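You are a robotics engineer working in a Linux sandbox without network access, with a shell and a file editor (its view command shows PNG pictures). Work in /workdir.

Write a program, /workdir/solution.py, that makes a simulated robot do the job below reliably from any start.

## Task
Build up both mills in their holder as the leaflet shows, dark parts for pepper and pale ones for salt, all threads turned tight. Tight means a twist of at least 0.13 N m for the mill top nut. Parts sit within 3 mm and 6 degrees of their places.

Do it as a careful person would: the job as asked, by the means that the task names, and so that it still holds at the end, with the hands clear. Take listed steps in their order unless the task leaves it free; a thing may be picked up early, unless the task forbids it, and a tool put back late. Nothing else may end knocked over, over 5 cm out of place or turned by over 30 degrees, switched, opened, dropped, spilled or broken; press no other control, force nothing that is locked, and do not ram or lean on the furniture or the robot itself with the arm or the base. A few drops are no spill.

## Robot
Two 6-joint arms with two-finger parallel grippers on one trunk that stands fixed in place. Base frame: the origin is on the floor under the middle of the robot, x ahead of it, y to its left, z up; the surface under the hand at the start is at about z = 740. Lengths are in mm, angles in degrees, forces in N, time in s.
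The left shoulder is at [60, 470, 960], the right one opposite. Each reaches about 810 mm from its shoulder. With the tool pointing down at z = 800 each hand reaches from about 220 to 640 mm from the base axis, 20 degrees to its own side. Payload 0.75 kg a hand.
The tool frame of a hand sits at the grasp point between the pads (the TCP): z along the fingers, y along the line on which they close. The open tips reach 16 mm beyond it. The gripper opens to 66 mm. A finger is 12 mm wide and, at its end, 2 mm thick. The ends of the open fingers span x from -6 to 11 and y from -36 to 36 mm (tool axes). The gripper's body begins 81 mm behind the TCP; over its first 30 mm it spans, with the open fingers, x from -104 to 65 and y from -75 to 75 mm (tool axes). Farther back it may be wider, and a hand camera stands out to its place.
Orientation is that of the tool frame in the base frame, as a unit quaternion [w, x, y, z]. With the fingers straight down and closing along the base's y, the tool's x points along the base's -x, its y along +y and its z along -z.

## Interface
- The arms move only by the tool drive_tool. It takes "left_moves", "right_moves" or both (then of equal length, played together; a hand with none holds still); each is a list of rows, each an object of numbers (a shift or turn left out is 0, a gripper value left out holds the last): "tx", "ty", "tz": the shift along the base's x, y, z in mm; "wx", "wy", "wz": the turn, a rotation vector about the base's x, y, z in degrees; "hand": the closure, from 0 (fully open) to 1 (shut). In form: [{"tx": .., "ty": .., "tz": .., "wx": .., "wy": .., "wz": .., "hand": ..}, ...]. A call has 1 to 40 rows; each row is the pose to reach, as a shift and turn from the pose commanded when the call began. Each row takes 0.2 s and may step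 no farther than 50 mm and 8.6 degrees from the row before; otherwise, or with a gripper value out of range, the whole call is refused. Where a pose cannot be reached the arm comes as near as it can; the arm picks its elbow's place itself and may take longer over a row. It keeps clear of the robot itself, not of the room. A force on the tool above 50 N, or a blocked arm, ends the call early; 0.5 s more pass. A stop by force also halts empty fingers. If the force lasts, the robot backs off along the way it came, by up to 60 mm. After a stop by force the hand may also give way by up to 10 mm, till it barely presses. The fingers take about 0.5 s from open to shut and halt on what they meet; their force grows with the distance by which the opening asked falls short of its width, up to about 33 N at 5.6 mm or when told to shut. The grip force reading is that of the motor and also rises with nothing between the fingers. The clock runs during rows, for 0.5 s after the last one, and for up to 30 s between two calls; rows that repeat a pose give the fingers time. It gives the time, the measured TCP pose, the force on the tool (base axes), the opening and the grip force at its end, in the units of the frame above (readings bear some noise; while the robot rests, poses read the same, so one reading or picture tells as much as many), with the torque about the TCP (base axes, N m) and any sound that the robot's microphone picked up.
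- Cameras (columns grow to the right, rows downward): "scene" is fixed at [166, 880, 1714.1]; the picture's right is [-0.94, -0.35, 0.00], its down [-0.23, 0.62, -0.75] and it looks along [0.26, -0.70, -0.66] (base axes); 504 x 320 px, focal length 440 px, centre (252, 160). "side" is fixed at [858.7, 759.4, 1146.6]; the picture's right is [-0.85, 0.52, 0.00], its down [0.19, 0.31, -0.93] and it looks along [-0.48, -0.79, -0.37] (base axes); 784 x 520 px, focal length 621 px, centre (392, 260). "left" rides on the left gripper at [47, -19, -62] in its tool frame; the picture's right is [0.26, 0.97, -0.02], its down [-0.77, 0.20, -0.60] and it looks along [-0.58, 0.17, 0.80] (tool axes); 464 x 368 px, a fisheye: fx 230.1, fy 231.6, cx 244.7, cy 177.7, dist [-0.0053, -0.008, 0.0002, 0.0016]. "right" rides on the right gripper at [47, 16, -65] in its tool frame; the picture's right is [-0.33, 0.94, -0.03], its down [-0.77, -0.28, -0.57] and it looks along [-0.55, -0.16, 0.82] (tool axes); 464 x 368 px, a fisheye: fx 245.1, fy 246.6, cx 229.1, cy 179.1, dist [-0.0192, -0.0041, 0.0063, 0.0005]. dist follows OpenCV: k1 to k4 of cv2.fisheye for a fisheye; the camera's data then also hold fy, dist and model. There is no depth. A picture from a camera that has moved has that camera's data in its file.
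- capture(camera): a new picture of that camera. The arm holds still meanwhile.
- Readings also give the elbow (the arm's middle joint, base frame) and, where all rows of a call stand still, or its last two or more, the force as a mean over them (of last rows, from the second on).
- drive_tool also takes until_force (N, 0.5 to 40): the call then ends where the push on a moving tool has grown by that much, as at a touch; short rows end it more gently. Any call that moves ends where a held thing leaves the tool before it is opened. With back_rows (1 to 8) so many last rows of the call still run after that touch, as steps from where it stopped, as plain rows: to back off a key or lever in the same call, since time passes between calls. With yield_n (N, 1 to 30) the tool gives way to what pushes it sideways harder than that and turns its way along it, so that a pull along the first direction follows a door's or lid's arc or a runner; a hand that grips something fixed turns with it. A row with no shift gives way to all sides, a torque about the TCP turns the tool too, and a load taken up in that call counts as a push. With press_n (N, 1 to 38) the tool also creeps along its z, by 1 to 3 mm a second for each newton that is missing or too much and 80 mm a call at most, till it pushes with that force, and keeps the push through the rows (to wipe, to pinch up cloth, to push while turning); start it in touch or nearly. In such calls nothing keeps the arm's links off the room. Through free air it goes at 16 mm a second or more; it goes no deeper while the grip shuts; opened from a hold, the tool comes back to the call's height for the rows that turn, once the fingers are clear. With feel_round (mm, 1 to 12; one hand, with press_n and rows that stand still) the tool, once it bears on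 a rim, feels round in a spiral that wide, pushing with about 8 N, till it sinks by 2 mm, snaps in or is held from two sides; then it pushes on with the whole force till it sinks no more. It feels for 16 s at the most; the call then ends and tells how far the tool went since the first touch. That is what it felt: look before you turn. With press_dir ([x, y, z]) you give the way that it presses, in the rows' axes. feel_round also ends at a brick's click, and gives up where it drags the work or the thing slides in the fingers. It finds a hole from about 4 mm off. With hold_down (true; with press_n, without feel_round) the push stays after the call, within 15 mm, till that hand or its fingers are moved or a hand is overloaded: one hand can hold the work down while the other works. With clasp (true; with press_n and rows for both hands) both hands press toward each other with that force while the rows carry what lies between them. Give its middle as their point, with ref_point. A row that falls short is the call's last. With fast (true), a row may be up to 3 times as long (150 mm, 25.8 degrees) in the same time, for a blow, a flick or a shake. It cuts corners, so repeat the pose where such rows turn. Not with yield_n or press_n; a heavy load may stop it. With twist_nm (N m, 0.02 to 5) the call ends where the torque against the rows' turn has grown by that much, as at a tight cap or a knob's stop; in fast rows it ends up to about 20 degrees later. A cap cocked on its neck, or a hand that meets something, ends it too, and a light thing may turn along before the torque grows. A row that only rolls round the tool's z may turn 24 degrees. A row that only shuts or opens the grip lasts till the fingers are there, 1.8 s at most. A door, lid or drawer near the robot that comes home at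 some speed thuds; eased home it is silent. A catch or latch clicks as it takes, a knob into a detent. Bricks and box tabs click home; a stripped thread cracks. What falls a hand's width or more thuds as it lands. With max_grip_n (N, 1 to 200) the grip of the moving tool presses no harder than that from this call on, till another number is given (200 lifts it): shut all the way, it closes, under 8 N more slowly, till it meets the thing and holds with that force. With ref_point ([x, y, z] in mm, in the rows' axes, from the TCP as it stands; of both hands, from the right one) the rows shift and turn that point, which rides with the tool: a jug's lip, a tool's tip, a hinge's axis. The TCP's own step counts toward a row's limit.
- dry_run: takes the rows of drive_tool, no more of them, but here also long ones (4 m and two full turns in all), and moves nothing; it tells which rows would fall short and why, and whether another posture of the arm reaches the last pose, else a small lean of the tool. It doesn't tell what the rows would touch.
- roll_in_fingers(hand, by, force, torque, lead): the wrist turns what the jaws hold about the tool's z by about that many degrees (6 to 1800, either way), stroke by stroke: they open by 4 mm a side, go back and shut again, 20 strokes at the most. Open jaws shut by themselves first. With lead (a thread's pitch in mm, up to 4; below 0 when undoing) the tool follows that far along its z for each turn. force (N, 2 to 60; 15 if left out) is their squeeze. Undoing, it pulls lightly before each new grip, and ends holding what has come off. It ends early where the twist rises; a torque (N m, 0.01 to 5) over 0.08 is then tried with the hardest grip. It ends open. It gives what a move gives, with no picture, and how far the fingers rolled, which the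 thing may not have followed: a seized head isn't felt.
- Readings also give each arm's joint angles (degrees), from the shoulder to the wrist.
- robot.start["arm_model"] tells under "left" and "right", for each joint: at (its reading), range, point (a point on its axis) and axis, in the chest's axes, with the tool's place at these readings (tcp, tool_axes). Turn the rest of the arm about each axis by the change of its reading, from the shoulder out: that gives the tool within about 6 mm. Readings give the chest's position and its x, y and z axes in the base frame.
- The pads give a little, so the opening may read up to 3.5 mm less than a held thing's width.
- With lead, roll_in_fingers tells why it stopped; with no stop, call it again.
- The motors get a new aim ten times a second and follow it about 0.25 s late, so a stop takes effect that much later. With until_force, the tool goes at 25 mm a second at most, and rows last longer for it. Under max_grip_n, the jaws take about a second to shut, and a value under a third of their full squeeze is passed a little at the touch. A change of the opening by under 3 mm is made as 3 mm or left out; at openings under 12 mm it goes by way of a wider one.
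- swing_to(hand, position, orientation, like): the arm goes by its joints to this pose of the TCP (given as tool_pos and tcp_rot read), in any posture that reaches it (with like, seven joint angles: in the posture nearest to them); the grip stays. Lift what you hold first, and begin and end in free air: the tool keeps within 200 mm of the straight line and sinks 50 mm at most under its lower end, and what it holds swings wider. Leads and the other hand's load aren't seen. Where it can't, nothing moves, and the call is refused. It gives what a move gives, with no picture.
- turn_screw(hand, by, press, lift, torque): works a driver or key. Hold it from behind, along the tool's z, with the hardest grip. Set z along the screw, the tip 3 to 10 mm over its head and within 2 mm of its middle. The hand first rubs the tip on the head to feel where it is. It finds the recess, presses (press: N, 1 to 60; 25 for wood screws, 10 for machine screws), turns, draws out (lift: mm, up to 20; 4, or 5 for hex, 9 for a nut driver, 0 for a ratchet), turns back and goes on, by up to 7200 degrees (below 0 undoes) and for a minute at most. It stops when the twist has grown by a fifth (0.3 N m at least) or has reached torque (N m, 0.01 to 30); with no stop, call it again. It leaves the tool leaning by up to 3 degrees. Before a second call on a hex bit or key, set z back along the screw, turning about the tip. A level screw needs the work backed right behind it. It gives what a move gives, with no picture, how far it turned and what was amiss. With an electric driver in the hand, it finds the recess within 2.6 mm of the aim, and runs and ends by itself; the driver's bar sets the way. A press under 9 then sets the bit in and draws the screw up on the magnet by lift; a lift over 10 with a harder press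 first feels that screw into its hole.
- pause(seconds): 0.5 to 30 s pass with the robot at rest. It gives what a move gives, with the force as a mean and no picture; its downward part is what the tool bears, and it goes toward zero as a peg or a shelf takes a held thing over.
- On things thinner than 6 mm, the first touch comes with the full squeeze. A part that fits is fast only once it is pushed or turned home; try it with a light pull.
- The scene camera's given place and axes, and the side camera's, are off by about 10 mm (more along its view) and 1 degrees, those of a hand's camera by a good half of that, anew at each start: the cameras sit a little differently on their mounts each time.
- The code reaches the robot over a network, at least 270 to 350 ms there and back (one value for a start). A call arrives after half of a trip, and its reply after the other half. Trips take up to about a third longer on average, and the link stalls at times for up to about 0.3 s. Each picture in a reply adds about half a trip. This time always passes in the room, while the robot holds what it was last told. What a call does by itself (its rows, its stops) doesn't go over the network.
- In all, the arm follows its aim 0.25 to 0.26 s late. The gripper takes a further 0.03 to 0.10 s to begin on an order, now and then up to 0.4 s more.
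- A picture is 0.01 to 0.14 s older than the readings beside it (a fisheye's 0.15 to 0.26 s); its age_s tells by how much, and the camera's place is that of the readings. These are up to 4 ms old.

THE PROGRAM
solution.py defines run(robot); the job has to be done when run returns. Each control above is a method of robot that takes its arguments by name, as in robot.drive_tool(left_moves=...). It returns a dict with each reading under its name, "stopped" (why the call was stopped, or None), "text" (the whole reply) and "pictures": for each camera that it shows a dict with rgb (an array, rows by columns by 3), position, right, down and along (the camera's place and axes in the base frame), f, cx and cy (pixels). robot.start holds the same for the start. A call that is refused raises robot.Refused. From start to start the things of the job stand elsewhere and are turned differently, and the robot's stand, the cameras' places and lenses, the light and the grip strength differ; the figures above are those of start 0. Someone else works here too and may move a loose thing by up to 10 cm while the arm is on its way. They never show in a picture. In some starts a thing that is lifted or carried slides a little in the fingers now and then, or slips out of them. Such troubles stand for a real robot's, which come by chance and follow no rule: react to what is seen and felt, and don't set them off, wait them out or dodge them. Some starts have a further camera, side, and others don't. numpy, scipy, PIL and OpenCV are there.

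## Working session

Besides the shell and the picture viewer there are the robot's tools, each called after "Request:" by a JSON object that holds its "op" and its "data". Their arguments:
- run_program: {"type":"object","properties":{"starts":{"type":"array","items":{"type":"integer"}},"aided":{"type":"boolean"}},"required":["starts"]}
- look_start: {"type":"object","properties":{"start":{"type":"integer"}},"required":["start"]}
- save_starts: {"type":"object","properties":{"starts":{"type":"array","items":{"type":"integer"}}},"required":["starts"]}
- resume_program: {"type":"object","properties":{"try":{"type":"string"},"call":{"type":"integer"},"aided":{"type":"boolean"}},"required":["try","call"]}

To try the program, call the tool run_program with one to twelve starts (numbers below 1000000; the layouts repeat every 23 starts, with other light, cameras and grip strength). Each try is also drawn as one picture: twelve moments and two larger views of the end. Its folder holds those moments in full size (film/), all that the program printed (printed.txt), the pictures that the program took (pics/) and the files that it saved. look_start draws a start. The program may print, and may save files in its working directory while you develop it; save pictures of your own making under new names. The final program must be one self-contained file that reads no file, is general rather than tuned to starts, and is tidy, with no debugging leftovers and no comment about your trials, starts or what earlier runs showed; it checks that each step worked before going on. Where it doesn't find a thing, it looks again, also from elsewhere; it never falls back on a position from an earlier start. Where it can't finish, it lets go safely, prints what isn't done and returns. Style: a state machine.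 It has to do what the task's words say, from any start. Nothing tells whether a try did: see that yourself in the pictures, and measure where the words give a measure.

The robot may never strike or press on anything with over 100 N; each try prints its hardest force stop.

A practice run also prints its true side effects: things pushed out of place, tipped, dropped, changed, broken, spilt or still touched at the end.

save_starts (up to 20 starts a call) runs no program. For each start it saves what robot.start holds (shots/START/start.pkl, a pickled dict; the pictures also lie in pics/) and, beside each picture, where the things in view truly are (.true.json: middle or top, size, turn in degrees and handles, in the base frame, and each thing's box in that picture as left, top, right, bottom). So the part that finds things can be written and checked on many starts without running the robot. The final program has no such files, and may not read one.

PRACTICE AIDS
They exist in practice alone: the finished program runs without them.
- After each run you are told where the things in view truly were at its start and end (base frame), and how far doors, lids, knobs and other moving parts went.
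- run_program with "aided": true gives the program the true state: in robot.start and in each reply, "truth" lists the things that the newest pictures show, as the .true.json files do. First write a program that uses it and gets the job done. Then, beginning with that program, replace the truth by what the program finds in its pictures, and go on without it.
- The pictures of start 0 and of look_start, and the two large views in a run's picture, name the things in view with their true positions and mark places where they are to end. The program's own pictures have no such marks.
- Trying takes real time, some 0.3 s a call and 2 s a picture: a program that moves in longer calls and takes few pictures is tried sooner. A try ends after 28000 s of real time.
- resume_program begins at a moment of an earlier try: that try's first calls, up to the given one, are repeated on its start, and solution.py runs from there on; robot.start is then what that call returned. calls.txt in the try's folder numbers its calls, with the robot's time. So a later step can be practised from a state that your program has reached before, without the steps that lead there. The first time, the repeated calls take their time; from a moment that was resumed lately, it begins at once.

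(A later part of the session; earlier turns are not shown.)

```bash
cd /workdir && cat src/h_job.py src/i_run.py
```

```text
# ----------------------------------------------------------- state machine

# Where the right hand looks at the table from (the left one mirrors it): x, -y, azimuth, pitch, roll.
LOOKOUTS = [(320, 340, -60, 30, -150), (530, 470, 60, 15, -30), (550, 470, 20, 0, -90), (600, 180, -30, 30, 150),
            (600, 120, -10, 30, 150), (410, 310, 60, 15, 30), (280, 360, 20, 15, 0), (450, 80, -30, 15, 0),
            (540, 50, 40, 30, 120), (500, 80, 90, 15, 180), (300, 20, 40, 30, 120), (620, 300, 30, 30, 180),
            (620, 470, 20, 30, 180), (600, 410, 60, 30, -150)]
COARSE = (10, 6, 3, 1.5, 0.8)
THREAD, LEAD = 5.0, 0.85  # how far the nut runs down in all, and in one stroke
TIGHT = 0.26  # the twist that the task asks for, plus the wrist's friction and a margin


class Job:
    """The job as a state machine: each state is a method that returns the next one."""

    def __init__(self, robot):
        self.robot, self.random = robot, np.random.default_rng(0)
        self.arms = [Arm(robot, side) for side in ("left", "right")]
        self.table, self.surveys = TABLE, 0
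        self.holder = self.origin = self.boards = None
        self.loose, self.fixtures = [], []
        self.stacks = {mill: [] for mill in MILLS}  # each mill's cup and the parts in it
        self.arm = self.mill = self.part = self.grip = self.pose = self.spot = None

    # ---- what is known

    def built(self):
        return [self.holder] + sum(self.stacks.values(), [])

    def room(self, without=(), farthest=0):
        things = self.built() + self.loose + self.fixtures
        return Room(self.table, [thing for thing in things if thing not in without], farthest)

    def wanted(self):
        return [(kind, mill if kind in SHADED else None)
                for mill, stack in self.stacks.items() for kind in STEPS[len(stack[1:]):]]

    def anchor(self, mill):
        """What the mill's next part is centred on: the body once that is there, else the cup."""
        return [thing for thing in self.stacks[mill] if thing.kind in ("cup", "body")][-1]

    def seat(self, mill):
        """The mill's next part as it is to sit, and how far it has to come down to get there."""
        anchor, kind = self.anchor(mill), STEPS[len(self.stacks[mill]) - 1]
        height = SEATS[kind] + SHAPES[kind].height / 2 - SEATS.get(anchor.kind, 0)
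        entry = SHAPES["cup" if kind == "shaft" else "shaft"].height - SEATS[kind]
        return Thing(kind, anchor.at(height), anchor.axes, anchor.scale), anchor.scale * entry

    def take_holder(self, holder):
        """Note where the holder is; what is built in it goes along."""
        self.holder = holder
        for mill, stack in self.stacks.items():
            cup = Thing("cup", holder.world(HolderShape.CUPS[mill]), holder.axes, holder.scale)
            stack[:] = [cup] + [part.moved(cup.middle - stack[0].middle, np.eye(3)) for part in stack[1:]]

    # ---- moves that the states share

    def go(self, arm, q, gap=None, held=None):
        farthest = max(arm.pose[0][0], arm.chain.pose(q)[0][0])
        arm.follow(self.room(farthest=farthest).route(arm.chain, arm.q, q, gap or arm.gap, held, self.random), gap)

    def use(self, arm):
        """Work with this arm; any other gets out of the way."""
        self.arm = arm
        for other in self.arms:
            if other is not arm and abs(other.q - other.home).max() > 5:
                self.go(other, other.home)

    def look_from(self, point, axes, gap=None, held=None):
        self.go(self.arm, self.arm.chain.within_reach(point, axes), gap, held)
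        return self.arm.look()

    def check_grip(self):
        if abs(self.arm.gap - self.grip.width + 0.7) > 2.5:
            raise Trouble(f"the {self.grip.part.kind} isn't in the fingers")

    def measure_held(self, views):
        """See how the part sits in the fingers: about as it was gripped, unless it has plainly slid."""
        self.check_grip()
        held, views, pivot = self.gripped, [view.from_tool() for view in views], self.grip.height
        guesses = [copy.copy(held) for _ in range(6 if held.kind == "shaft" else 1)]
        for number, guess in enumerate(guesses):
            guess.axes = held.axes @ turn(wrap(10 * number, 60) * Z)
        held = best_fit(guesses, views, (0.6, 0.6, 1), 1, spin=4, blurs=(5, 3, 2, 1.4, 1), pivot=pivot)
        slid = fit(copy.copy(held), views, 4, 8, spin=4, blurs=(14, 9, 5, 3, 2, 1.4, 1), pivot=pivot)
        if slid.margin > max(0.25, held.margin + 0.1):
            held = self.gripped = slid
        self.grip.part = held

    # ---- states

    def start(self):
        for arm in self.arms:
            arm.rise(980)
            arm.follow([arm.home], 66)
        return self.survey

    def survey(self):
        """Look over the whole table with both hands, and find the holder and the parts still to be fitted."""
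        views = []
        for arm in self.arms:
            sign = arm.chain.sign
            for x, y, azimuth, pitch, roll in LOOKOUTS:
                point = np.array([x, -sign * y, 965]) + bool(self.surveys) * self.random.uniform([-40, -25, 0], [0, 25, 20])
                arm.follow([arm.chain.within_reach(point, attitude(sign * azimuth, pitch, sign * roll), 604)], 66, 40)
                views.append(arm.look())
            arm.follow([arm.home])
        for _ in range(0 if self.surveys else 2):
            self.table, agreeing = calibrate([arm.chain for arm in self.arms], views, self.table)
            if agreeing < 100:
                raise Trouble("the hand cameras can't be calibrated")
        self.surveys += 1
        volume = EdgeVolume(views, self.table)
        holder = find_holder(volume, views)
        if holder is None:
            raise Trouble("the holder isn't to be seen")
        self.take_holder(holder)
        self.boards = find_boards(views, self.table)
        self.boards = self.boards[holder.distance(self.boards) > 14]
        self.loose = find_parts(volume, views, self.wanted(), self.built())
        return self.choose

    def choose(self):
        """Decide what comes next: the holder's place, then the parts in the leaflet's order."""
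        nuts = [part for part in self.loose if part.kind == "nut"]
        fitted = [len(stack) - 1 for stack in self.stacks.values()]
        if min(fitted) == len(STEPS):
            return self.put_back if self.origin else self.finish
        if not max(fitted) and reach_needed(self.holder, [arm.chain for arm in self.arms], nuts) > 565:
            return self.tow
        kind = STEPS[min(fitted)]
        pairs = [(mill, part) for mill, count in zip(MILLS, fitted) for part in self.loose
                 if count == min(fitted) and part.kind == kind and part.shade in (mill, None)]
        if not pairs:
            raise Trouble(f"a {kind} isn't to be seen")
        plans = []
        for mill, part in pairs:
            room = self.room([part], part.middle[0])
            choices = [grip for grip in grips(part) if kind != "nut" or not grip.pitch]
            plans.append(best_transfer(room, self.arms, part, *self.seat(mill), choices, self.random) + (mill, part))
        score, *plan = max(plans, key=lambda plan: plan[0])
        self.spot = None
        if score > 0.5:
            self.arm, self.grip, self.pose, self.mill, self.part = plan
            return self.pick
        self.part = pairs[0][1]
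        self.spot = self.free_spot(self.part)
        score, *plan = best_transfer(self.room([self.part], self.part.middle[0]), self.arms, self.part, self.spot, 20,
                                     grips(self.part), self.random)
        if not plan:
            raise Trouble(f"the {kind} can't be gripped")
        self.arm, self.grip, self.pose = plan
        return self.pick

    def free_spot(self, part):
        """The part as it would stand on a free piece of the table, close to its arm."""
        taken = np.r_[self.boards, self.room([part]).points][:, :2]
        spots = self.random.uniform([290, 150], [400, 430], (60, 2)) * [1, np.sign(part.middle[1])]
        spot = max(spots, key=lambda spot: norm(taken - spot).min())
        return Thing(part.kind, np.r_[spot, self.table + part.scale * part.shape.height / 2], np.eye(3), part.scale)

    def tow(self):
        """Spread the fingertips in one cup and slide the empty holder to where both hands reach it from above."""
        nuts = [part for part in self.loose if part.kind == "nut"]
        room = self.room(self.built())
        arm, poses = hold_by_cup(room, self.arms, tow_tracks(room, self.arms, self.holder, self.boards, nuts, self.random))
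        self.use(arm)
        point, axes = poses[0]
        point = point + self.measure_holder([self.look_from(point - 45 * axes[:, 2], axes, TOWING_GAP)])
        self.origin = self.origin or self.holder
        arm.straight(point + 18 * Z, axes)
        arm.advance(TIPS, point + axes @ TIPS, -Z, (12, 7, 3, 0))
        arm.fingers(66)
        if not TOWING_GAP < arm.gap < 55:
            raise Trouble("the fingers aren't in the cup")
        self.drag(poses, 0.5, TOWING_GAP - 8)
        point, axes = arm.pose
        arm.straight(point + 40 * Z, axes)
        self.measure_holder([self.look_from(self.holder.middle + 130 * Z + side * axes[:, 1], axes, 66)
                             for side in (-40, 40)], point)
        return self.choose

    def put_back(self):
        """Slide the holder toward its old place, by the foot of the mill that has the farther to go."""
        shift = (self.origin.middle - self.holder.middle) * [1, 1, 0]
        spin = turn_vector(self.origin.axes @ self.holder.axes.T)[2]
        if norm(shift) < 35 and abs(spin) < 22:
            return self.finish
        pinch = max(HolderShape.CUPS.values(), key=lambda cup: norm(self.origin.world(cup) - self.holder.world(cup))) + 32 * Z
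        arm, poses = hold_by_mill(self.room(self.built()), self.room(), self.arms, slide(self.holder, shift, spin),
                                  self.holder.world(pinch))
        self.use(arm)
        point, axes = poses[0]
        self.measure_holder([self.look_from(point - 50 * axes[:, 2], axes, 66)])
        arm.advance(12 * Z, self.holder.world(pinch), axes[:, 2], (36, 24, 14, 6, 0), 6)
        arm.fingers(0)
        if arm.gap < 42:
            raise Trouble("the mill isn't in the fingers")
        self.drag([(point - 2 * Z, axes) for point, axes in poses], 1, 66)
        point, axes = arm.pose
        arm.straight(point - 50 * axes[:, 2], axes, 12)
        self.measure_holder([arm.look(), self.look_from(point - 80 * axes[:, 2] + 30 * Z, axes)], point + 12 * axes[:, 2])
        return self.put_back

    def drag(self, poses, resting, gap):
        """Take the gripped holder through these tool poses, then set the fingers to this gap."""
        point, axes = self.arm.pose
        holder = self.holder.moved(-point @ axes, axes.T)
        self.arm.follow([self.arm.chain.solve(*pose) for pose in poses[1:]], step=10, resting=resting)
        holder = holder.moved(*self.arm.pose)
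        holder.middle[2], holder.axes = self.holder.middle[2], turn(bearing(holder.axes[:, 0]) * Z)
        self.take_holder(holder)
        self.arm.fingers(gap)

    def measure_holder(self, views, pivot=None):
        """See where the holder is, which may have swung about a pivot; returns how far off it was."""
        old, parts = self.holder, [thing for thing in self.built() if thing.kind in STEPS]
        guesses = [old] if pivot is None else [old.moved(pivot - turn(a * Z) @ pivot, turn(a * Z)) for a in range(-60, 61, 10)]
        holder = best_fit(guesses, views, (6, 6, 1), 0, spin=4, blurs=COARSE, others=parts)
        if holder.margin < 0.15:
            raise Trouble("the holder isn't where it should be")
        self.take_holder(holder)
        return holder.middle - old.middle

    def pick(self):
        """Look at the part from close by, grip it and lift it."""
        arm, grip, (point, axes) = self.arm, self.grip, self.pose
        self.use(arm)
        room = self.room(farthest=self.part.middle[0])
        aside = max((point - 70 * axes[:, 2] + side * axes[:, 1] for side in (35, -35, 0)),
                    key=lambda place: min(0.6, room.ease(arm.chain, [(place, axes)], grip.open)))
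        views = [self.look_from(place, axes, grip.open) for place in (aside, point - 35 * axes[:, 2])]
        part = fit(copy.copy(self.part), views, (3, 3, 2), 4, blurs=COARSE)
        if part.margin < 0.1:
            raise Trouble(f"the {part.kind} isn't where it was")
        pinch = grip.part.at(grip.height)
        arm.advance(pinch, part.at(grip.height), axes[:, 2], (24, 14, 7, 3, 0), 5)
        arm.fingers(0)
        self.loose.remove(self.part)
        self.check_grip()
        lean = arm.pose[1].T @ axes @ grip.part.axis * [1, 0, 1]
        point, axes = arm.pose
        swing = turn_onto(grip.part.axis, lean)
        self.gripped = grip.part.moved((part.at(grip.height) - point) @ axes * [1, 0, 1] - swing @ pinch, swing)
        arm.straight(point + 35 * Z, axes)
        self.measure_held([arm.look()])
        return self.put_aside if self.spot else self.aim

    def way_to_put(self, seat, entry):
        """The part's axes and its drop in the best way to put it down, from where the arm now is."""
        arm, grip = self.arm, self.grip

        def merit(way):
            q = arm.chain.solve(*grip.tool(seat.middle, way[1]))
            travel = 3 * arm.chain.sign * q[5] if seat.kind == "nut" and not self.spot else abs(q - arm.q).max()
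            return way[0] + min(q[2], 75) / 150 - travel / 600

        way = max(ways_to_put(self.room(), arm.chain, grip, seat, entry), key=merit, default=None)
        if way is None:
            raise Trouble(f"the {seat.kind} can't be put down as it is held")
        return way[1:]

    def let_go(self):
        """Open the fingers and draw them back."""
        self.arm.fingers(self.grip.width + 9)
        point, axes = self.arm.pose
        self.arm.straight(point + 45 * unit(Z - 2 * axes[:, 2]), axes, 12)

    def put_aside(self):
        """Stand the part on a free spot: out of the way, or to be gripped anew."""
        arm, grip, spot = self.arm, self.grip, self.spot
        axes, _ = self.way_to_put(spot, 20)
        self.go(arm, arm.chain.solve(*grip.tool(spot.middle + 25 * Z, axes)), held=grip.part)
        self.measure_held([arm.look()])
        arm.straight(*grip.tool(spot.middle + 12 * Z, axes))
        arm.advance(grip.part.middle, spot.middle, -Z, (6, 2, -1, -3))
        self.loose.append(grip.part.moved(*arm.pose))
        self.let_go()
        return self.choose

    def aim(self):
        """Bring the part over its mill, and measure both from two sides."""
        arm, grip, stack = self.arm, self.grip, self.stacks[self.mill]
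        seat, entry = self.seat(self.mill)
        if not any(ways_to_put(self.room(), arm.chain, grip, seat, entry)):
            self.spot = self.free_spot(self.part)
            return self.put_aside
        self.axes, self.drop = self.way_to_put(seat, entry)
        point, axes = grip.tool(seat.middle + (entry + 12) * Z, self.axes)
        aside, ahead = (seat.shape.radius + 16) * axes[:, 1], np.clip(20 - grip.pitch, 0, 35) * np.cross(axes[:, 1], Z)
        views = [self.look_from(point + ahead + side * aside, axes, held=grip.part) for side in (-1, 1)]
        self.measure_held(views)
        views = [view.past(grip.part) for view in views]
        seen = self.measure_mill(views)
        if seat.kind != "shaft":
            self.measure_rod(views)
            return self.thread
        if not seen:
            raise Trouble("the holder isn't where it was")
        return self.lower

    def measure_mill(self, views, shift=(2.5, 2.5, 1)):
        """See where the mill stands; tells whether it showed."""
        stack, anchor = self.stacks[self.mill], self.anchor(self.mill)
        seen = fit(copy.copy(anchor), views, shift, 0, blurs=COARSE, others=[t for t in stack if t is not anchor])
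        if seen.margin > 0.22:
            stack[:] = [thing.moved(seen.middle - anchor.middle, np.eye(3)) for thing in stack]
        return seen.margin > 0.22

    def measure_rod(self, views):
        shaft, *parts = self.stacks[self.mill][1:]
        shaft.buried = max([8] + [SEATS[part.kind] + part.shape.height for part in parts])
        shaft = fit(copy.copy(shaft), views, (2, 2, 0.7), 1, blurs=COARSE, pivot=0)
        if shaft.margin < 0.12:
            raise Trouble("the shaft isn't where it was")
        self.tip = shaft.at(shaft.shape.height)

    def thread(self):
        """Pass the part over the tip of its shaft; where it lands on the tip, try again a little beside."""
        arm, grip = self.arm, self.grip
        seat, _ = self.seat(self.mill)
        point, axes = grip.tool(self.tip + seat.middle - seat.at(0) + 13 * Z, self.axes)
        for ahead, aside in ((0, 0), (-1.5, 0), (1.5, 0), (0, 1.5), (0, -1.5)):
            tip = self.tip + ahead * np.cross(axes[:, 1], Z) + aside * axes[:, 1]
            arm.straight(point, axes)
            depth = 6 if seat.kind == "nut" else 8
            arm.advance(grip.part.at(0), tip, -Z, range(10, -depth - 1, -2))
            if (tip - arm.where(grip.part.at(0)))[2] > depth - 3.7:
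                self.strokes = 0
                return self.screw if seat.kind == "nut" else self.lower
        return self.back_off

    def lower(self):
        """Bring the part down to its seat and let go of it."""
        arm, grip = self.arm, self.grip
        seat, entry = self.seat(self.mill)
        if seat.kind == "shaft":
            arm.straight(*grip.tool(seat.middle + (entry + 10) * Z, self.axes))
        pause = max(self.drop + 5, {"shaft": 16, "ring": 16, "body": 24}.get(seat.kind, 12))
        stops = np.arange(pause, (arm.where(grip.part.at(0)) - seat.at(0))[2] - 2, 15)[::-1]
        if not arm.advance(grip.part.at(0), seat.at(0), -Z, stops, 7):
            return self.back_off
        if seat.kind in ("shaft", "ring", "body"):
            view = arm.look()
            self.measure_held([view])
            self.measure_mill([view.past(grip.part)], (1, 1, 0.2) if seat.kind == "shaft" else (2, 2, 0.5))
            seat, _ = self.seat(self.mill)
            arm.advance(grip.part.at(0), seat.at(0), -Z, pause - np.array([2.5, 4.5, 6.5]))
        arm.feel_in(grip.part.at(0), seat.at(0) + self.drop * Z)
        self.check_grip()
        if (arm.where(grip.part.at(0)) - seat.at(0))[2] > self.drop + 3:
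            return self.back_off
        self.let_go()
        return self.check

    def back_off(self):
        """Lift a part that won't go on, to aim anew."""
        seat, entry = self.seat(self.mill)
        point, axes = self.arm.pose
        self.arm.straight(point + (entry + 12 + seat.middle[2] - self.arm.where(self.grip.part.middle)[2]) * Z, axes, 10)
        return self.aim

    def check(self):
        """See that the part sits where it should; one that sits askew is loose again."""
        arm, stack = self.arm, self.stacks[self.mill]
        point, axes = arm.pose
        views = [self.look_from(point + side * axes[:, 1], axes, 60) for side in (-15, 15)]
        stack.append(self.seat(self.mill)[0])
        self.measure_mill(views)
        seat = stack.pop()
        seat.buried = {"shaft": 7, "ring": 3, "body": 10}.get(seat.kind, -np.inf)
        home = fit(copy.copy(seat), views, (1, 1, 0.4), 1, blurs=COARSE[2:], others=stack, pivot=0)
        askew = fit(seat.moved(4 * Z, np.eye(3)), views, 4, 6, blurs=COARSE, others=stack, pivot=0)
        stack.append(home)
        return self.choose

    def screw(self):
        """Turn the nut as far as the wrist goes, or till it meets the head."""
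        self.strokes += 1
        return self.regrip if self.arm.roll(360, twist_nm=0.17) else self.tighten

    def regrip(self):
        """Open the fingers, turn them back, and take the nut again where it has got to."""
        arm, grip = self.arm, self.grip
        seat, _ = self.seat(self.mill)
        arm.fingers(grip.width + 12)
        arm.roll(-360)
        height = seat.at(grip.height)[2] + max(0, THREAD - LEAD * self.strokes)
        arm.advance(12 * Z, np.r_[self.tip[:2], height], -Z, (0, 0))
        arm.fingers(0)
        self.check_grip()
        return self.screw

    def tighten(self):
        """Turn on by small steps till the wrist reads the twist that is wanted."""
        arm = self.arm
        for _ in range(30):
            arm.roll(0.7 if arm.twist > 0.1 else 1.4)
            if arm.twist > TIGHT:
                print(f"{self.mill} nut: tight at {arm.twist:.2f} N m")
                arm.roll(-1.5)
                self.let_go()
                return self.check
        return self.regrip

    def finish(self):
        self.use(None)


def run(robot):
    job = Job(robot)
    state = job.start
    while state:
        state = state()
```

Request:
{"op": "resume_program", "data": {"try": "025_start5", "call": 645, "aided": true}}

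```text
start 5: the program ran to its end; ended at 1399 s after 256 calls; force stops 0; side effects: mills knob pepper is still touched; picture: runs/029_start5/film.png
truly, at the start (base frame, mm): mill holder middle [512.0, -58.0, 746.0], turned -82.0 degrees; pepper grinder shaft middle [612.0, -284.0, 818.0], turned 159.0 degrees; pepper grinder ring middle [415.0, -412.0, 747.0], turned 97.0 degrees; mill spring middle [448.0, 342.0, 745.0], turned -91.0 degrees; pepper mill body middle [561.0, 306.0, 792.0], turned -24.0 degrees; shaft guide middle [434.0, 165.0, 748.0], turned -140.0 degrees; pepper mill head middle [552.0, -393.0, 757.0], turned 127.0 degrees; salt grinder shaft middle [622.0, 142.0, 818.0], turned -30.0 degrees; salt grinder ring middle [620.0, -202.0, 739.0], turned -46.0 degrees; mill spring middle [524.0, -289.0, 753.0], turned -73.0 degrees; salt mill body middle [504.0, -240.0, 792.0], turned 28.0 degrees; shaft guide middle [635.0, 259.0, 748.0], turned -159.0 degrees; salt mill head middle [561.0, 173.0, 757.0], turned 160.0 degrees; mill top nut middle [564.0, 237.0, 749.0], turned -170.0 degrees; mill top nut middle [434.0, -246.0, 749.0], turned 71.0 degrees; parts board middle [542.0, 208.0, 742.0], turned -88.0 degrees
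truly, at the end (base frame, mm): mill holder middle [356.0, -9.0, 746.0], turned -104.0 degrees; pepper grinder shaft middle [374.0, 43.0, 825.0], turned -163.0 degrees; pepper grinder ring middle [374.0, 43.0, 761.0], turned 173.0 degrees; mill spring middle [348.0, -63.0, 782.0], turned 145.0 degrees; pepper mill body middle [374.0, 43.0, 806.0], turned -95.0 degrees; shaft guide middle [375.0, 43.0, 860.0], turned 146.0 degrees; pepper mill head middle [374.0, 43.0, 876.0], turned 67.0 degrees; salt grinder shaft middle [348.0, -63.0, 825.0], turned -48.0 degrees; salt grinder ring middle [348.0, -63.0, 761.0], turned 89.0 degrees; salt mill body middle [348.0, -64.0, 806.0], turned 53.0 degrees; shaft guide middle [348.0, -64.0, 860.0], turned 143.0 degrees; salt mill head middle [348.0, -64.0, 876.0], turned 126.0 degrees; mill top nut middle [327.0, 61.0, 926.0], turned -173.0 degrees; mill top nut middle [348.0, -63.0, 903.0], turned -80.0 degrees; parts board middle [542.0, 209.0, 742.0], turned -88.0 degrees; parts board middle [521.0, -336.0, 742.0], turned -102.0 degrees
salt nut: tight at 0.35 N m
crash                                                  ~~~~~^^
  File "solution.py", line 1357, in aim
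    self.measure_rod(views)
    ~~~~~~~~~~~~~~~~^^^^^^^
  File "solution.py", line 1376, in measure_rod
    raise Trouble("the shaft isn't where it was")
<run_path>.Trouble: the shaft isn't where it was
```

```bash
cd /workdir && cat src/f_arm.py src/g_plan.py
```

```text
# -------------------------------------------------------------------- arms

class Trouble(Exception):
    """A step didn't work out; the state machine looks again and retries."""


class Arm:
    """Drives one arm along joint paths and keeps track of what it was last told."""

    def __init__(self, robot, side):
        self.robot, self.side, self.chain = robot, side, Chain(side)
        self.mount = read_mount(robot.start, robot.start["pictures"][side], side)
        # How far each joint comes to rest from its command, after falling and after rising.
        self.friction = np.array([[0.1, 2.0, 1.0, 0.2, 0.2, 0.15], [-0.1, 0.3, 0.15, -0.2, -0.15, -0.15]])
        self.home = self.chain.solve(np.array([280, -370 * self.chain.sign, 1000]), attitude(25 * self.chain.sign, 0))
        self.note(robot.start)
        self.command = self.q

    def note(self, reply):
        self.reply = reply
        self.q = self.chain.inverse(*read_pose(reply, self.side))
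        self.gap = reply[self.side + "_finger_gap"]

    @property
    def pose(self):
        return self.chain.pose(self.q)

    def where(self, local):
        point, axes = self.pose
        return point + axes @ local

    def lag(self, q):
        """The friction's lags in a posture; those of the shoulder grow with its load."""
        lever = 306 * np.sin(np.radians(q[1] + Chain.BEND)) + 180 * np.sin(np.radians(q[1] + q[2]))
        return self.friction * [1, (40 + max(lever, 120)) / 410, 1, 1, 1, 1]

    def rise(self, height):
        """Go up to this height by an absolute order, so that the command is known again."""
        point, axes = self.pose
        self.command = self.chain.within_reach(np.r_[point[:2], max(point[2], height)], axes)
        point, axes = self.chain.forward(self.command)
        x, y, z, w = Rotation.from_matrix(axes).as_quat().tolist()
        self.note(self.robot.swing_to(hand=self.side, position=point.tolist(), orientation=[w, x, y, z],
                                      like=np.insert(self.command, 2, 0).tolist()))

    def drive(self, path, gap=None, **options):
        """Command a list of joint angles, one for each row; False where a twist that was asked for ends it."""
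        for first in range(0, len(path), 20):
            point, axes = self.chain.forward(self.command)
            rows = []
            for q in path[first:first + 20]:
                to_point, to_axes = self.chain.forward(q)
                shift = np.r_[to_point - point, turn_vector(to_axes @ axes.T)].round(4).tolist()
                rows.append(dict(zip(("tx", "ty", "tz", "wx", "wy", "wz"), shift)))
                if gap is not None:
                    rows[-1]["hand"] = float(np.clip(1 - gap / 66, 0, 1))
            self.note(self.robot.drive_tool(**{self.side + "_moves": rows}, **options))
            stopped = self.reply["stopped"]
            self.command = self.q if stopped else q
            if stopped and "torque grew" in stopped:
                return False
            if stopped or "out of reach" in self.reply["text"]:
                raise Trouble(stopped or "a pose was out of reach")
        return True

    def follow(self, waypoints, gap=None, step=30, resting=0.0):
        """Pass through joint waypoints, allowing for friction; a resting hand keeps bearing on what is under it."""
        path, last = [self.command], self.q
        for q in waypoints:
            rising = np.clip(0.5 + 2 * (q - last), resting, 1)
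            path += self.chain.between(path[-1], q - (self.lag(q) * [1 - rising, rising]).sum(0), step, 7.8)
            last = q
        self.drive(path[1:] + path[-1:], gap)

    def straight(self, point, axes, step=20):
        start = self.pose[0]
        points = np.linspace(start, point, int(norm(point - start) / step) + 3)[1:]
        self.follow([self.chain.within_reach(p, axes, 604) for p in points])

    def nudge(self, local, way, steps):
        """Move a point of the tool by the command: rows of a shift (x, y, z) and a turn about the vertical.

        The wrist makes the shifts across the way, so that the shoulder and the elbow needn't reverse.
        """
        point, axes = self.chain.forward(self.command)
        aside, lever = heading(self.chain.sign * self.q[0] + 90), local + Chain.HAND * Z
        path = []
        for step in steps:
            swing = np.linalg.solve(np.c_[way, aside, np.cross(aside, axes @ lever)], step[:3])[2]
            turned = turn(step[3] * Z + np.degrees(swing) * aside) @ axes
            path.append(self.chain.inverse(point + step[:3] + (axes - turned) @ local, turned))
        return path

    def slack(self, way):
        """How far the command must go before friction lets the shoulder and the elbow move the tool this way."""
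        point, axes = self.chain.forward(self.command)
        falling, rising = self.q - self.command - self.lag(self.q)
        rises = self.chain.inverse(point + way, axes) > self.command
        return np.where(rises, np.maximum(rising - 0.1, 0), np.minimum(falling + 0.1, 0)) * [0, 1, 1, 0, 0, 0]

    def advance(self, local, goal, way, stops, leeway=3.0):
        """Bring a point of the tool along a line to the goal, correcting at stops so far before it.

        Returns False as soon as something holds it back by more than the leeway.
        """
        ahead = (goal - self.where(local)) @ way
        for number, stop in enumerate(stops):
            error = goal - ahead * way - self.where(local)
            shift = (ahead - stop) * way + error * np.clip(norm(error) / 3, 0.6, 0.9)
            path = self.nudge(local, way, np.linspace(0, np.r_[shift, 0], int(norm(shift) / 6) + 2)[1:])
            self.drive(path + self.slack(way) * (number == 0))
            ahead = stop
            if (goal - self.where(local)) @ way > stop + leeway + 3 * (number == 0):
                return False
        return True

    def feel_in(self, local, goal, tries=14):
        """Lower a point of the tool to the goal. Where it is held up, jiggle it ever more widely, bearing lightly."""
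        height = ordered = self.where(local)[2]
        stuck = 0
        while stuck < (tries if height > goal[2] + 2.5 else 1) and ordered > goal[2] - 0.5:
            error = goal - self.where(local)
            height = min(height, goal[2] - error[2])
            steps = [np.r_[0.4 * error[:2], height - 2.6 - ordered, 0]]
            if height - ordered > 2:
                stuck += 1
                size = 0.5 + 0.14 * stuck
                steps[:0] = [steps[0] + size * np.r_[heading(a), 2.5 * (-1) ** stuck] for a in range(0, 361, 90)]
            self.drive(self.nudge(local, -Z, steps))
            ordered = height - 2.6

    def roll(self, by, **options):
        """Turn the last joint alone, about the tool's z, by so much or as far as it goes."""
        end = np.r_[self.command[:5], np.clip(self.command[5] + self.chain.sign * by, -168, 168)]
        return self.drive(np.linspace(self.command, end, int(abs(end - self.command)[5] / 22) + 2)[1:], **options)

    @property
    def twist(self):
        return self.reply[self.side + "_moment"][2]

    def fingers(self, gap):
        self.drive([self.command] * 2, gap)

    def look(self):
        picture = self.robot.capture(camera=self.side)["pictures"][self.side]
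        return View(picture, self.chain, self.mount, self.gap)


# ---------------------------------------------------------------- planning

# Boxes round a finger (y from its pad) and round the gripper's body and cameras: x, y and z, from and to.
FINGER_BOXES = np.reshape([(-4, 10, 0, 6, 4, 15.5), (-10, 16, 1, 13, -15, 4),
                           (-17, 22, 3, 20, -35, -15), (-22, 32, 3, 27, -81, -35)], (-1, 3, 2))
BODY_BOXES = np.reshape([(-35, 40, -80, 80, -115, -78), (-45, 45, -45, 45, -240, -110),
                         (-108, -30, -30, 30, -145, -88), (32, 70, -42, 42, -115, -54)], (-1, 3, 2))
CORNERS = np.array(list(itertools.product((0, 1), repeat=3)))
TIPS = np.array([3, 0, 15.5])
TOWING_GAP = 32

# For each kind of part: the heights at which it may be pinched, with its width there, and the best pitch.
PINCHES = {"shaft": ({42: 5, 58: 5}, 42), "ring": ({9: 33}, 25), "spring": ({17: 11}, 30),
           "body": ({86: 47, 52: 42}, 10), "guide": ({11: 16.4}, 10), "head": ({15: 46.8}, 10), "nut": ({10: 23.6}, 0)}
# How high each part's base sits over the floor of the cup's socket.
SEATS = {"shaft": 0, "ring": 7, "spring": 20.6, "body": 7, "guide": 101, "head": 107, "nut": 141.3}


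class Grip:
    """A way to hold a part; `part` is that part in the tool frame."""

    def __init__(self, thing, height, pitch, spin):
        self.height, self.pitch = height, pitch
        self.width = PINCHES[thing.kind][0][height] * thing.scale
        self.open = min(66, self.width + 20)
        self.part = Thing(thing.kind, [0, 0, 0], attitude(spin, pitch).T, thing.scale)
        self.part.middle = [3 if pitch else 0, 0, 12] - self.part.at(height)
        self.part.shade, self.part.buried = thing.shade, -np.inf

    def tool(self, middle, axes):
        """The tool's pose when the part has this one."""
        axes = axes @ self.part.axes.T
        return middle - axes @ self.part.middle, axes


class Room:
    """All that a hand must keep clear of: the things, the table, the robot's stand, the leaflet and the wall."""

    def __init__(self, table, things, farthest=0):
        self.table, self.back = table, max(650, farthest + 30)
        skins = [thing.world(thing.shape.skin[::1 + len(thing.shape.skin) // 150]) for thing in things]
        self.points = np.concatenate(skins + [np.zeros((1, 3))])

    def clearance(self, chain, point, axes, gap, held=None):
        boxes = np.r_[FINGER_BOXES + gap / 2 * Y[:, None], BODY_BOXES]
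        corners = boxes[:, np.arange(3), CORNERS]
        x, y, z = np.moveaxis(point + np.stack([corners, corners * [1, -1, 1]], 1) @ axes.T - self.table * Z, -1, 0)
        free = [8 + z[0].min() * 2, z[1:4].min(), z[4:].min() - 6, (self.back + 0.6 * z - x).min(), 600 + y.min(),
                np.maximum(x - 210, z - 90).min(), np.hypot(x - 40, y).min() - 80]
        wrist = point - chain.HAND * axes[:, 2]
        way = unit(chain.shoulder - wrist)
        free.append(norm(self.points - wrist - np.outer(np.maximum((self.points - wrist) @ way, 0), way)).min() - 45)
        local = (self.points - point) @ axes
        local = local[norm(local + 50 * Z) < 200]
        if held:
            free += [held.distance(local).min(initial=99), held.moved(point, axes).floor - self.table - 20]
        local[:, 1] = abs(local[:, 1])
        free.append(outside(abs(local[:, None] - boxes.mean(2)) - np.ptp(boxes, axis=2) / 2).min(initial=99))
        return min(free)

    def ease(self, chain, poses, gap):
        """How comfortable the worst of these tool poses is, up to 1; not above 0 where one can't be had."""
        slack = min(chain.slack(chain.solve(*pose)) for pose in poses) / 12
        if slack <= 0:
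            return slack
        return min(1, slack, min(self.clearance(chain, *pose, gap) for pose in poses) / 10)

    def route(self, chain, start, end, gap, held, random):
        """A clear joint path. An empty hand goes high; a part that is held upright stays so."""
        ends = [chain.pose(start), chain.pose(end)]
        need = min([16] + [self.clearance(chain, *pose, gap, held) - 2 for pose in ends])
        level = held and all(angle(axes @ held.axis, Z) < 25 for _, axes in ends)
        high = 0 if held or abs(end - start).max() < 15 else self.table + 210
        for size in np.linspace(0, 1, 120):
            stops = [start]
            for point, axes in ends:
                point = np.r_[point[:2], max(point[2], high)] + size * (random.normal(0, 50, 3) + random.uniform(0, 300) * Z)
                stops.append(chain.within_reach(point, axes))
            path = [q for a, b in zip(stops, stops[1:] + [end]) for q in chain.between(a, b, 20, 7)]
            poses = [chain.pose(q) for q in path]
            if level:
                poses[:-1] = [(point, turn_onto(axes @ held.axis, Z) @ axes) for point, axes in poses[:-1]]
                path = [chain.solve(*pose) for pose in poses]
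            if (abs(np.diff([start] + path, axis=0)).max() < 40 and min(map(chain.slack, path)) > (-8 if level else -14)
                    and all(self.clearance(chain, *pose, gap, held) > need for pose in poses)):
                return path
        raise Trouble("no clear way for the hand")


def spins(thing):
    """The axes of a part, turned all the way round by steps that leave it the same."""
    return [thing.axes @ turn(a * Z) for a in range(0, 360, 60 if thing.kind == "shaft" else 15)]


def ways_to_pick(room, chain, grip, thing):
    """(ease, tool pose) of the ways in which this arm gets this grip."""
    for axes in spins(thing):
        point, axes = grip.tool(thing.middle, axes)
        if abs(axes[2, 1]) < 0.3 and axes[2, 2] < -0.4:
            ease = room.ease(chain, [(point, axes), (point - 40 * axes[:, 2], axes), (point + 20 * Z, axes)], grip.open)
            if ease > 0:
                yield ease, (point, axes)


def ways_to_put(room, chain, grip, seat, entry):
    """(ease, part's axes, drop) of the ways to bring the part down to its seat from `entry` above it."""
    drops = range(6, 70, 12) if entry > 100 and seat.kind in ("ring", "spring") else [0]
    for axes in spins(seat):
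        point, tool = grip.tool(seat.middle, axes)
        above = room.ease(chain, [(point + (entry + 12) * Z, tool)], grip.width)
        for drop in drops if above > 0 else []:
            ease = 2 * room.ease(chain, [(point + drop * Z, tool)], grip.width + 8)
            if ease > 0:
                yield min(above, ease) - drop / 150, axes, drop
                break


def grips(thing):
    pitches = range(-90, 91, 10) if thing.tilt > 40 else [-30, -15, 0, 10, 20, 30, 36, 42]
    if thing.kind == "shaft":
        pitches = range(30, 91 if thing.tilt > 40 else 61, 6)
    turns = (0, 15, 30, 45) if thing.kind == "shaft" else (0,)
    return [Grip(thing, *choice) for choice in itertools.product(PINCHES[thing.kind][0], pitches, turns)]


def best_transfer(room, arms, thing, seat, entry, choices, random):
    """The best (score, arm, grip, tool pose) to take a part so that it can be put on this seat."""
    heights, pitch = PINCHES[thing.kind]
    best = (-np.inf,)
    liked = [(random.normal(0, 0.03) - abs(grip.pitch - pitch) / 100 - 0.2 * list(heights).index(grip.height), arm, grip)
             for arm in arms for grip in choices]
    for liking, arm, grip in sorted(liked, key=lambda entry: -entry[0]):
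        picks = list(ways_to_pick(room, arm.chain, grip, thing)) if liking + 2 > best[0] else []
        puts = list(ways_to_put(room, arm.chain, grip, seat, entry)) if picks else []
        if puts:
            ease, pose = max(picks, key=lambda pick: pick[0] + random.normal(0, 0.03))
            best = max(best, (liking + ease + max(put[0] for put in puts), arm, grip, pose), key=lambda entry: entry[0])
    return best


def reach_needed(holder, chains, nuts):
    """How far the arms must reach, fingers down, to put each nut on a mill; both also serve both mills, pitched."""
    cups = [holder.world(cup) for cup in HolderShape.CUPS.values()]
    shoulders = [min((chain.shoulder for chain in chains), key=lambda at: norm(at - nut.middle)) for nut in nuts]
    for_nuts = min(max([0] + [norm((a - b)[:2]) for a, b in zip(shoulders, order)]) for order in (cups, cups[::-1]))
    return max([for_nuts] + [norm((chain.shoulder - cup)[:2]) - 60 for chain in chains for cup in cups])


def tow_tracks(room, arms, holder, boards, nuts, random):
    """Series of poses that take the holder clear of all else to where both arms work with ease, the best first."""
    obstacles = np.r_[boards, room.points]
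    obstacles = obstacles[(holder.distance(obstacles) > 6) & (abs(obstacles[:, 1] - holder.middle[1]) < 330)]
    tracks = []
    for _ in range(300):
        shift = np.r_[[random.uniform(250, 330), random.normal(0, 30)] - holder.middle[:2], 0]
        bend, spin = random.normal(0, [50, 70, 0]), random.uniform(-15, 15)
        track = slide(holder, shift, spin, bend)
        cost = (max(535, reach_needed(track[-1], [arm.chain for arm in arms], nuts)) + 0.2 * abs(spin)
                + 2 * max(0, 205 - track[-1].world(HolderShape.PLATE)[:, 0].min()) + 0.02 * norm(bend)
                + sum(max(0, 14 - pose.distance(obstacles).min(initial=99)) for pose in track))
        tracks.append((cost, track))
    return [track for _, track in sorted(tracks, key=lambda entry: entry[0])[:30]]


def slide(holder, shift, spin, bend=0):
    return [Thing("holder", holder.middle + t * shift + t * (1 - t) * bend, turn(t * spin * Z) @ holder.axes, holder.scale)
            for t in np.linspace(0, 1, 11)]


def riding(track, point, axes):
    """The poses of a tool that starts with this one and goes along with the holder."""
    return [(pose.world(track[0].local(point)), pose.axes @ track[0].axes.T @ axes) for pose in track]


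def hold_by_cup(room, arms, tracks):
    """An arm and its tool poses for one of the tracks, with the fingertips in an empty cup."""
    for track, pitch, arm, cup in itertools.product(tracks, range(0, 37, 6), arms, HolderShape.CUPS.values()):
        axes = attitude(bearing(track[0].world(cup) - arm.chain.shoulder), pitch)
        poses = riding(track, track[0].world(cup) - axes @ TIPS, axes)
        if room.ease(arm.chain, poses, TOWING_GAP) > 0.6:
            return arm, poses
    raise Trouble("no way to draw the holder nearer")


def hold_by_mill(room, mills, arms, track, pinch):
    """An arm and its tool poses for as much of the track as can be had, with the fingers round a mill's foot."""
    ways = []
    for arm, azimuth, pitch in itertools.product(arms, range(-150, 151, 10), (58, 64)):
        axes = attitude(azimuth, pitch)
        poses = riding(track, pinch - 12 * axes[:, 2], axes)
        if mills.ease(arm.chain, [poses[0], (pinch - 60 * axes[:, 2], axes)], 66) > 0.3:
            eases = list(itertools.takewhile(lambda ease: ease > 0.4, (room.ease(arm.chain, [pose], 66) for pose in poses)))
            ways.append((sum(eases), arm, poses[:len(eases)]))
    score, *way = max(ways, key=lambda way: way[0], default=[0])
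    if score < 1.2:
        raise Trouble("no way to slide the holder back")
    return way
```

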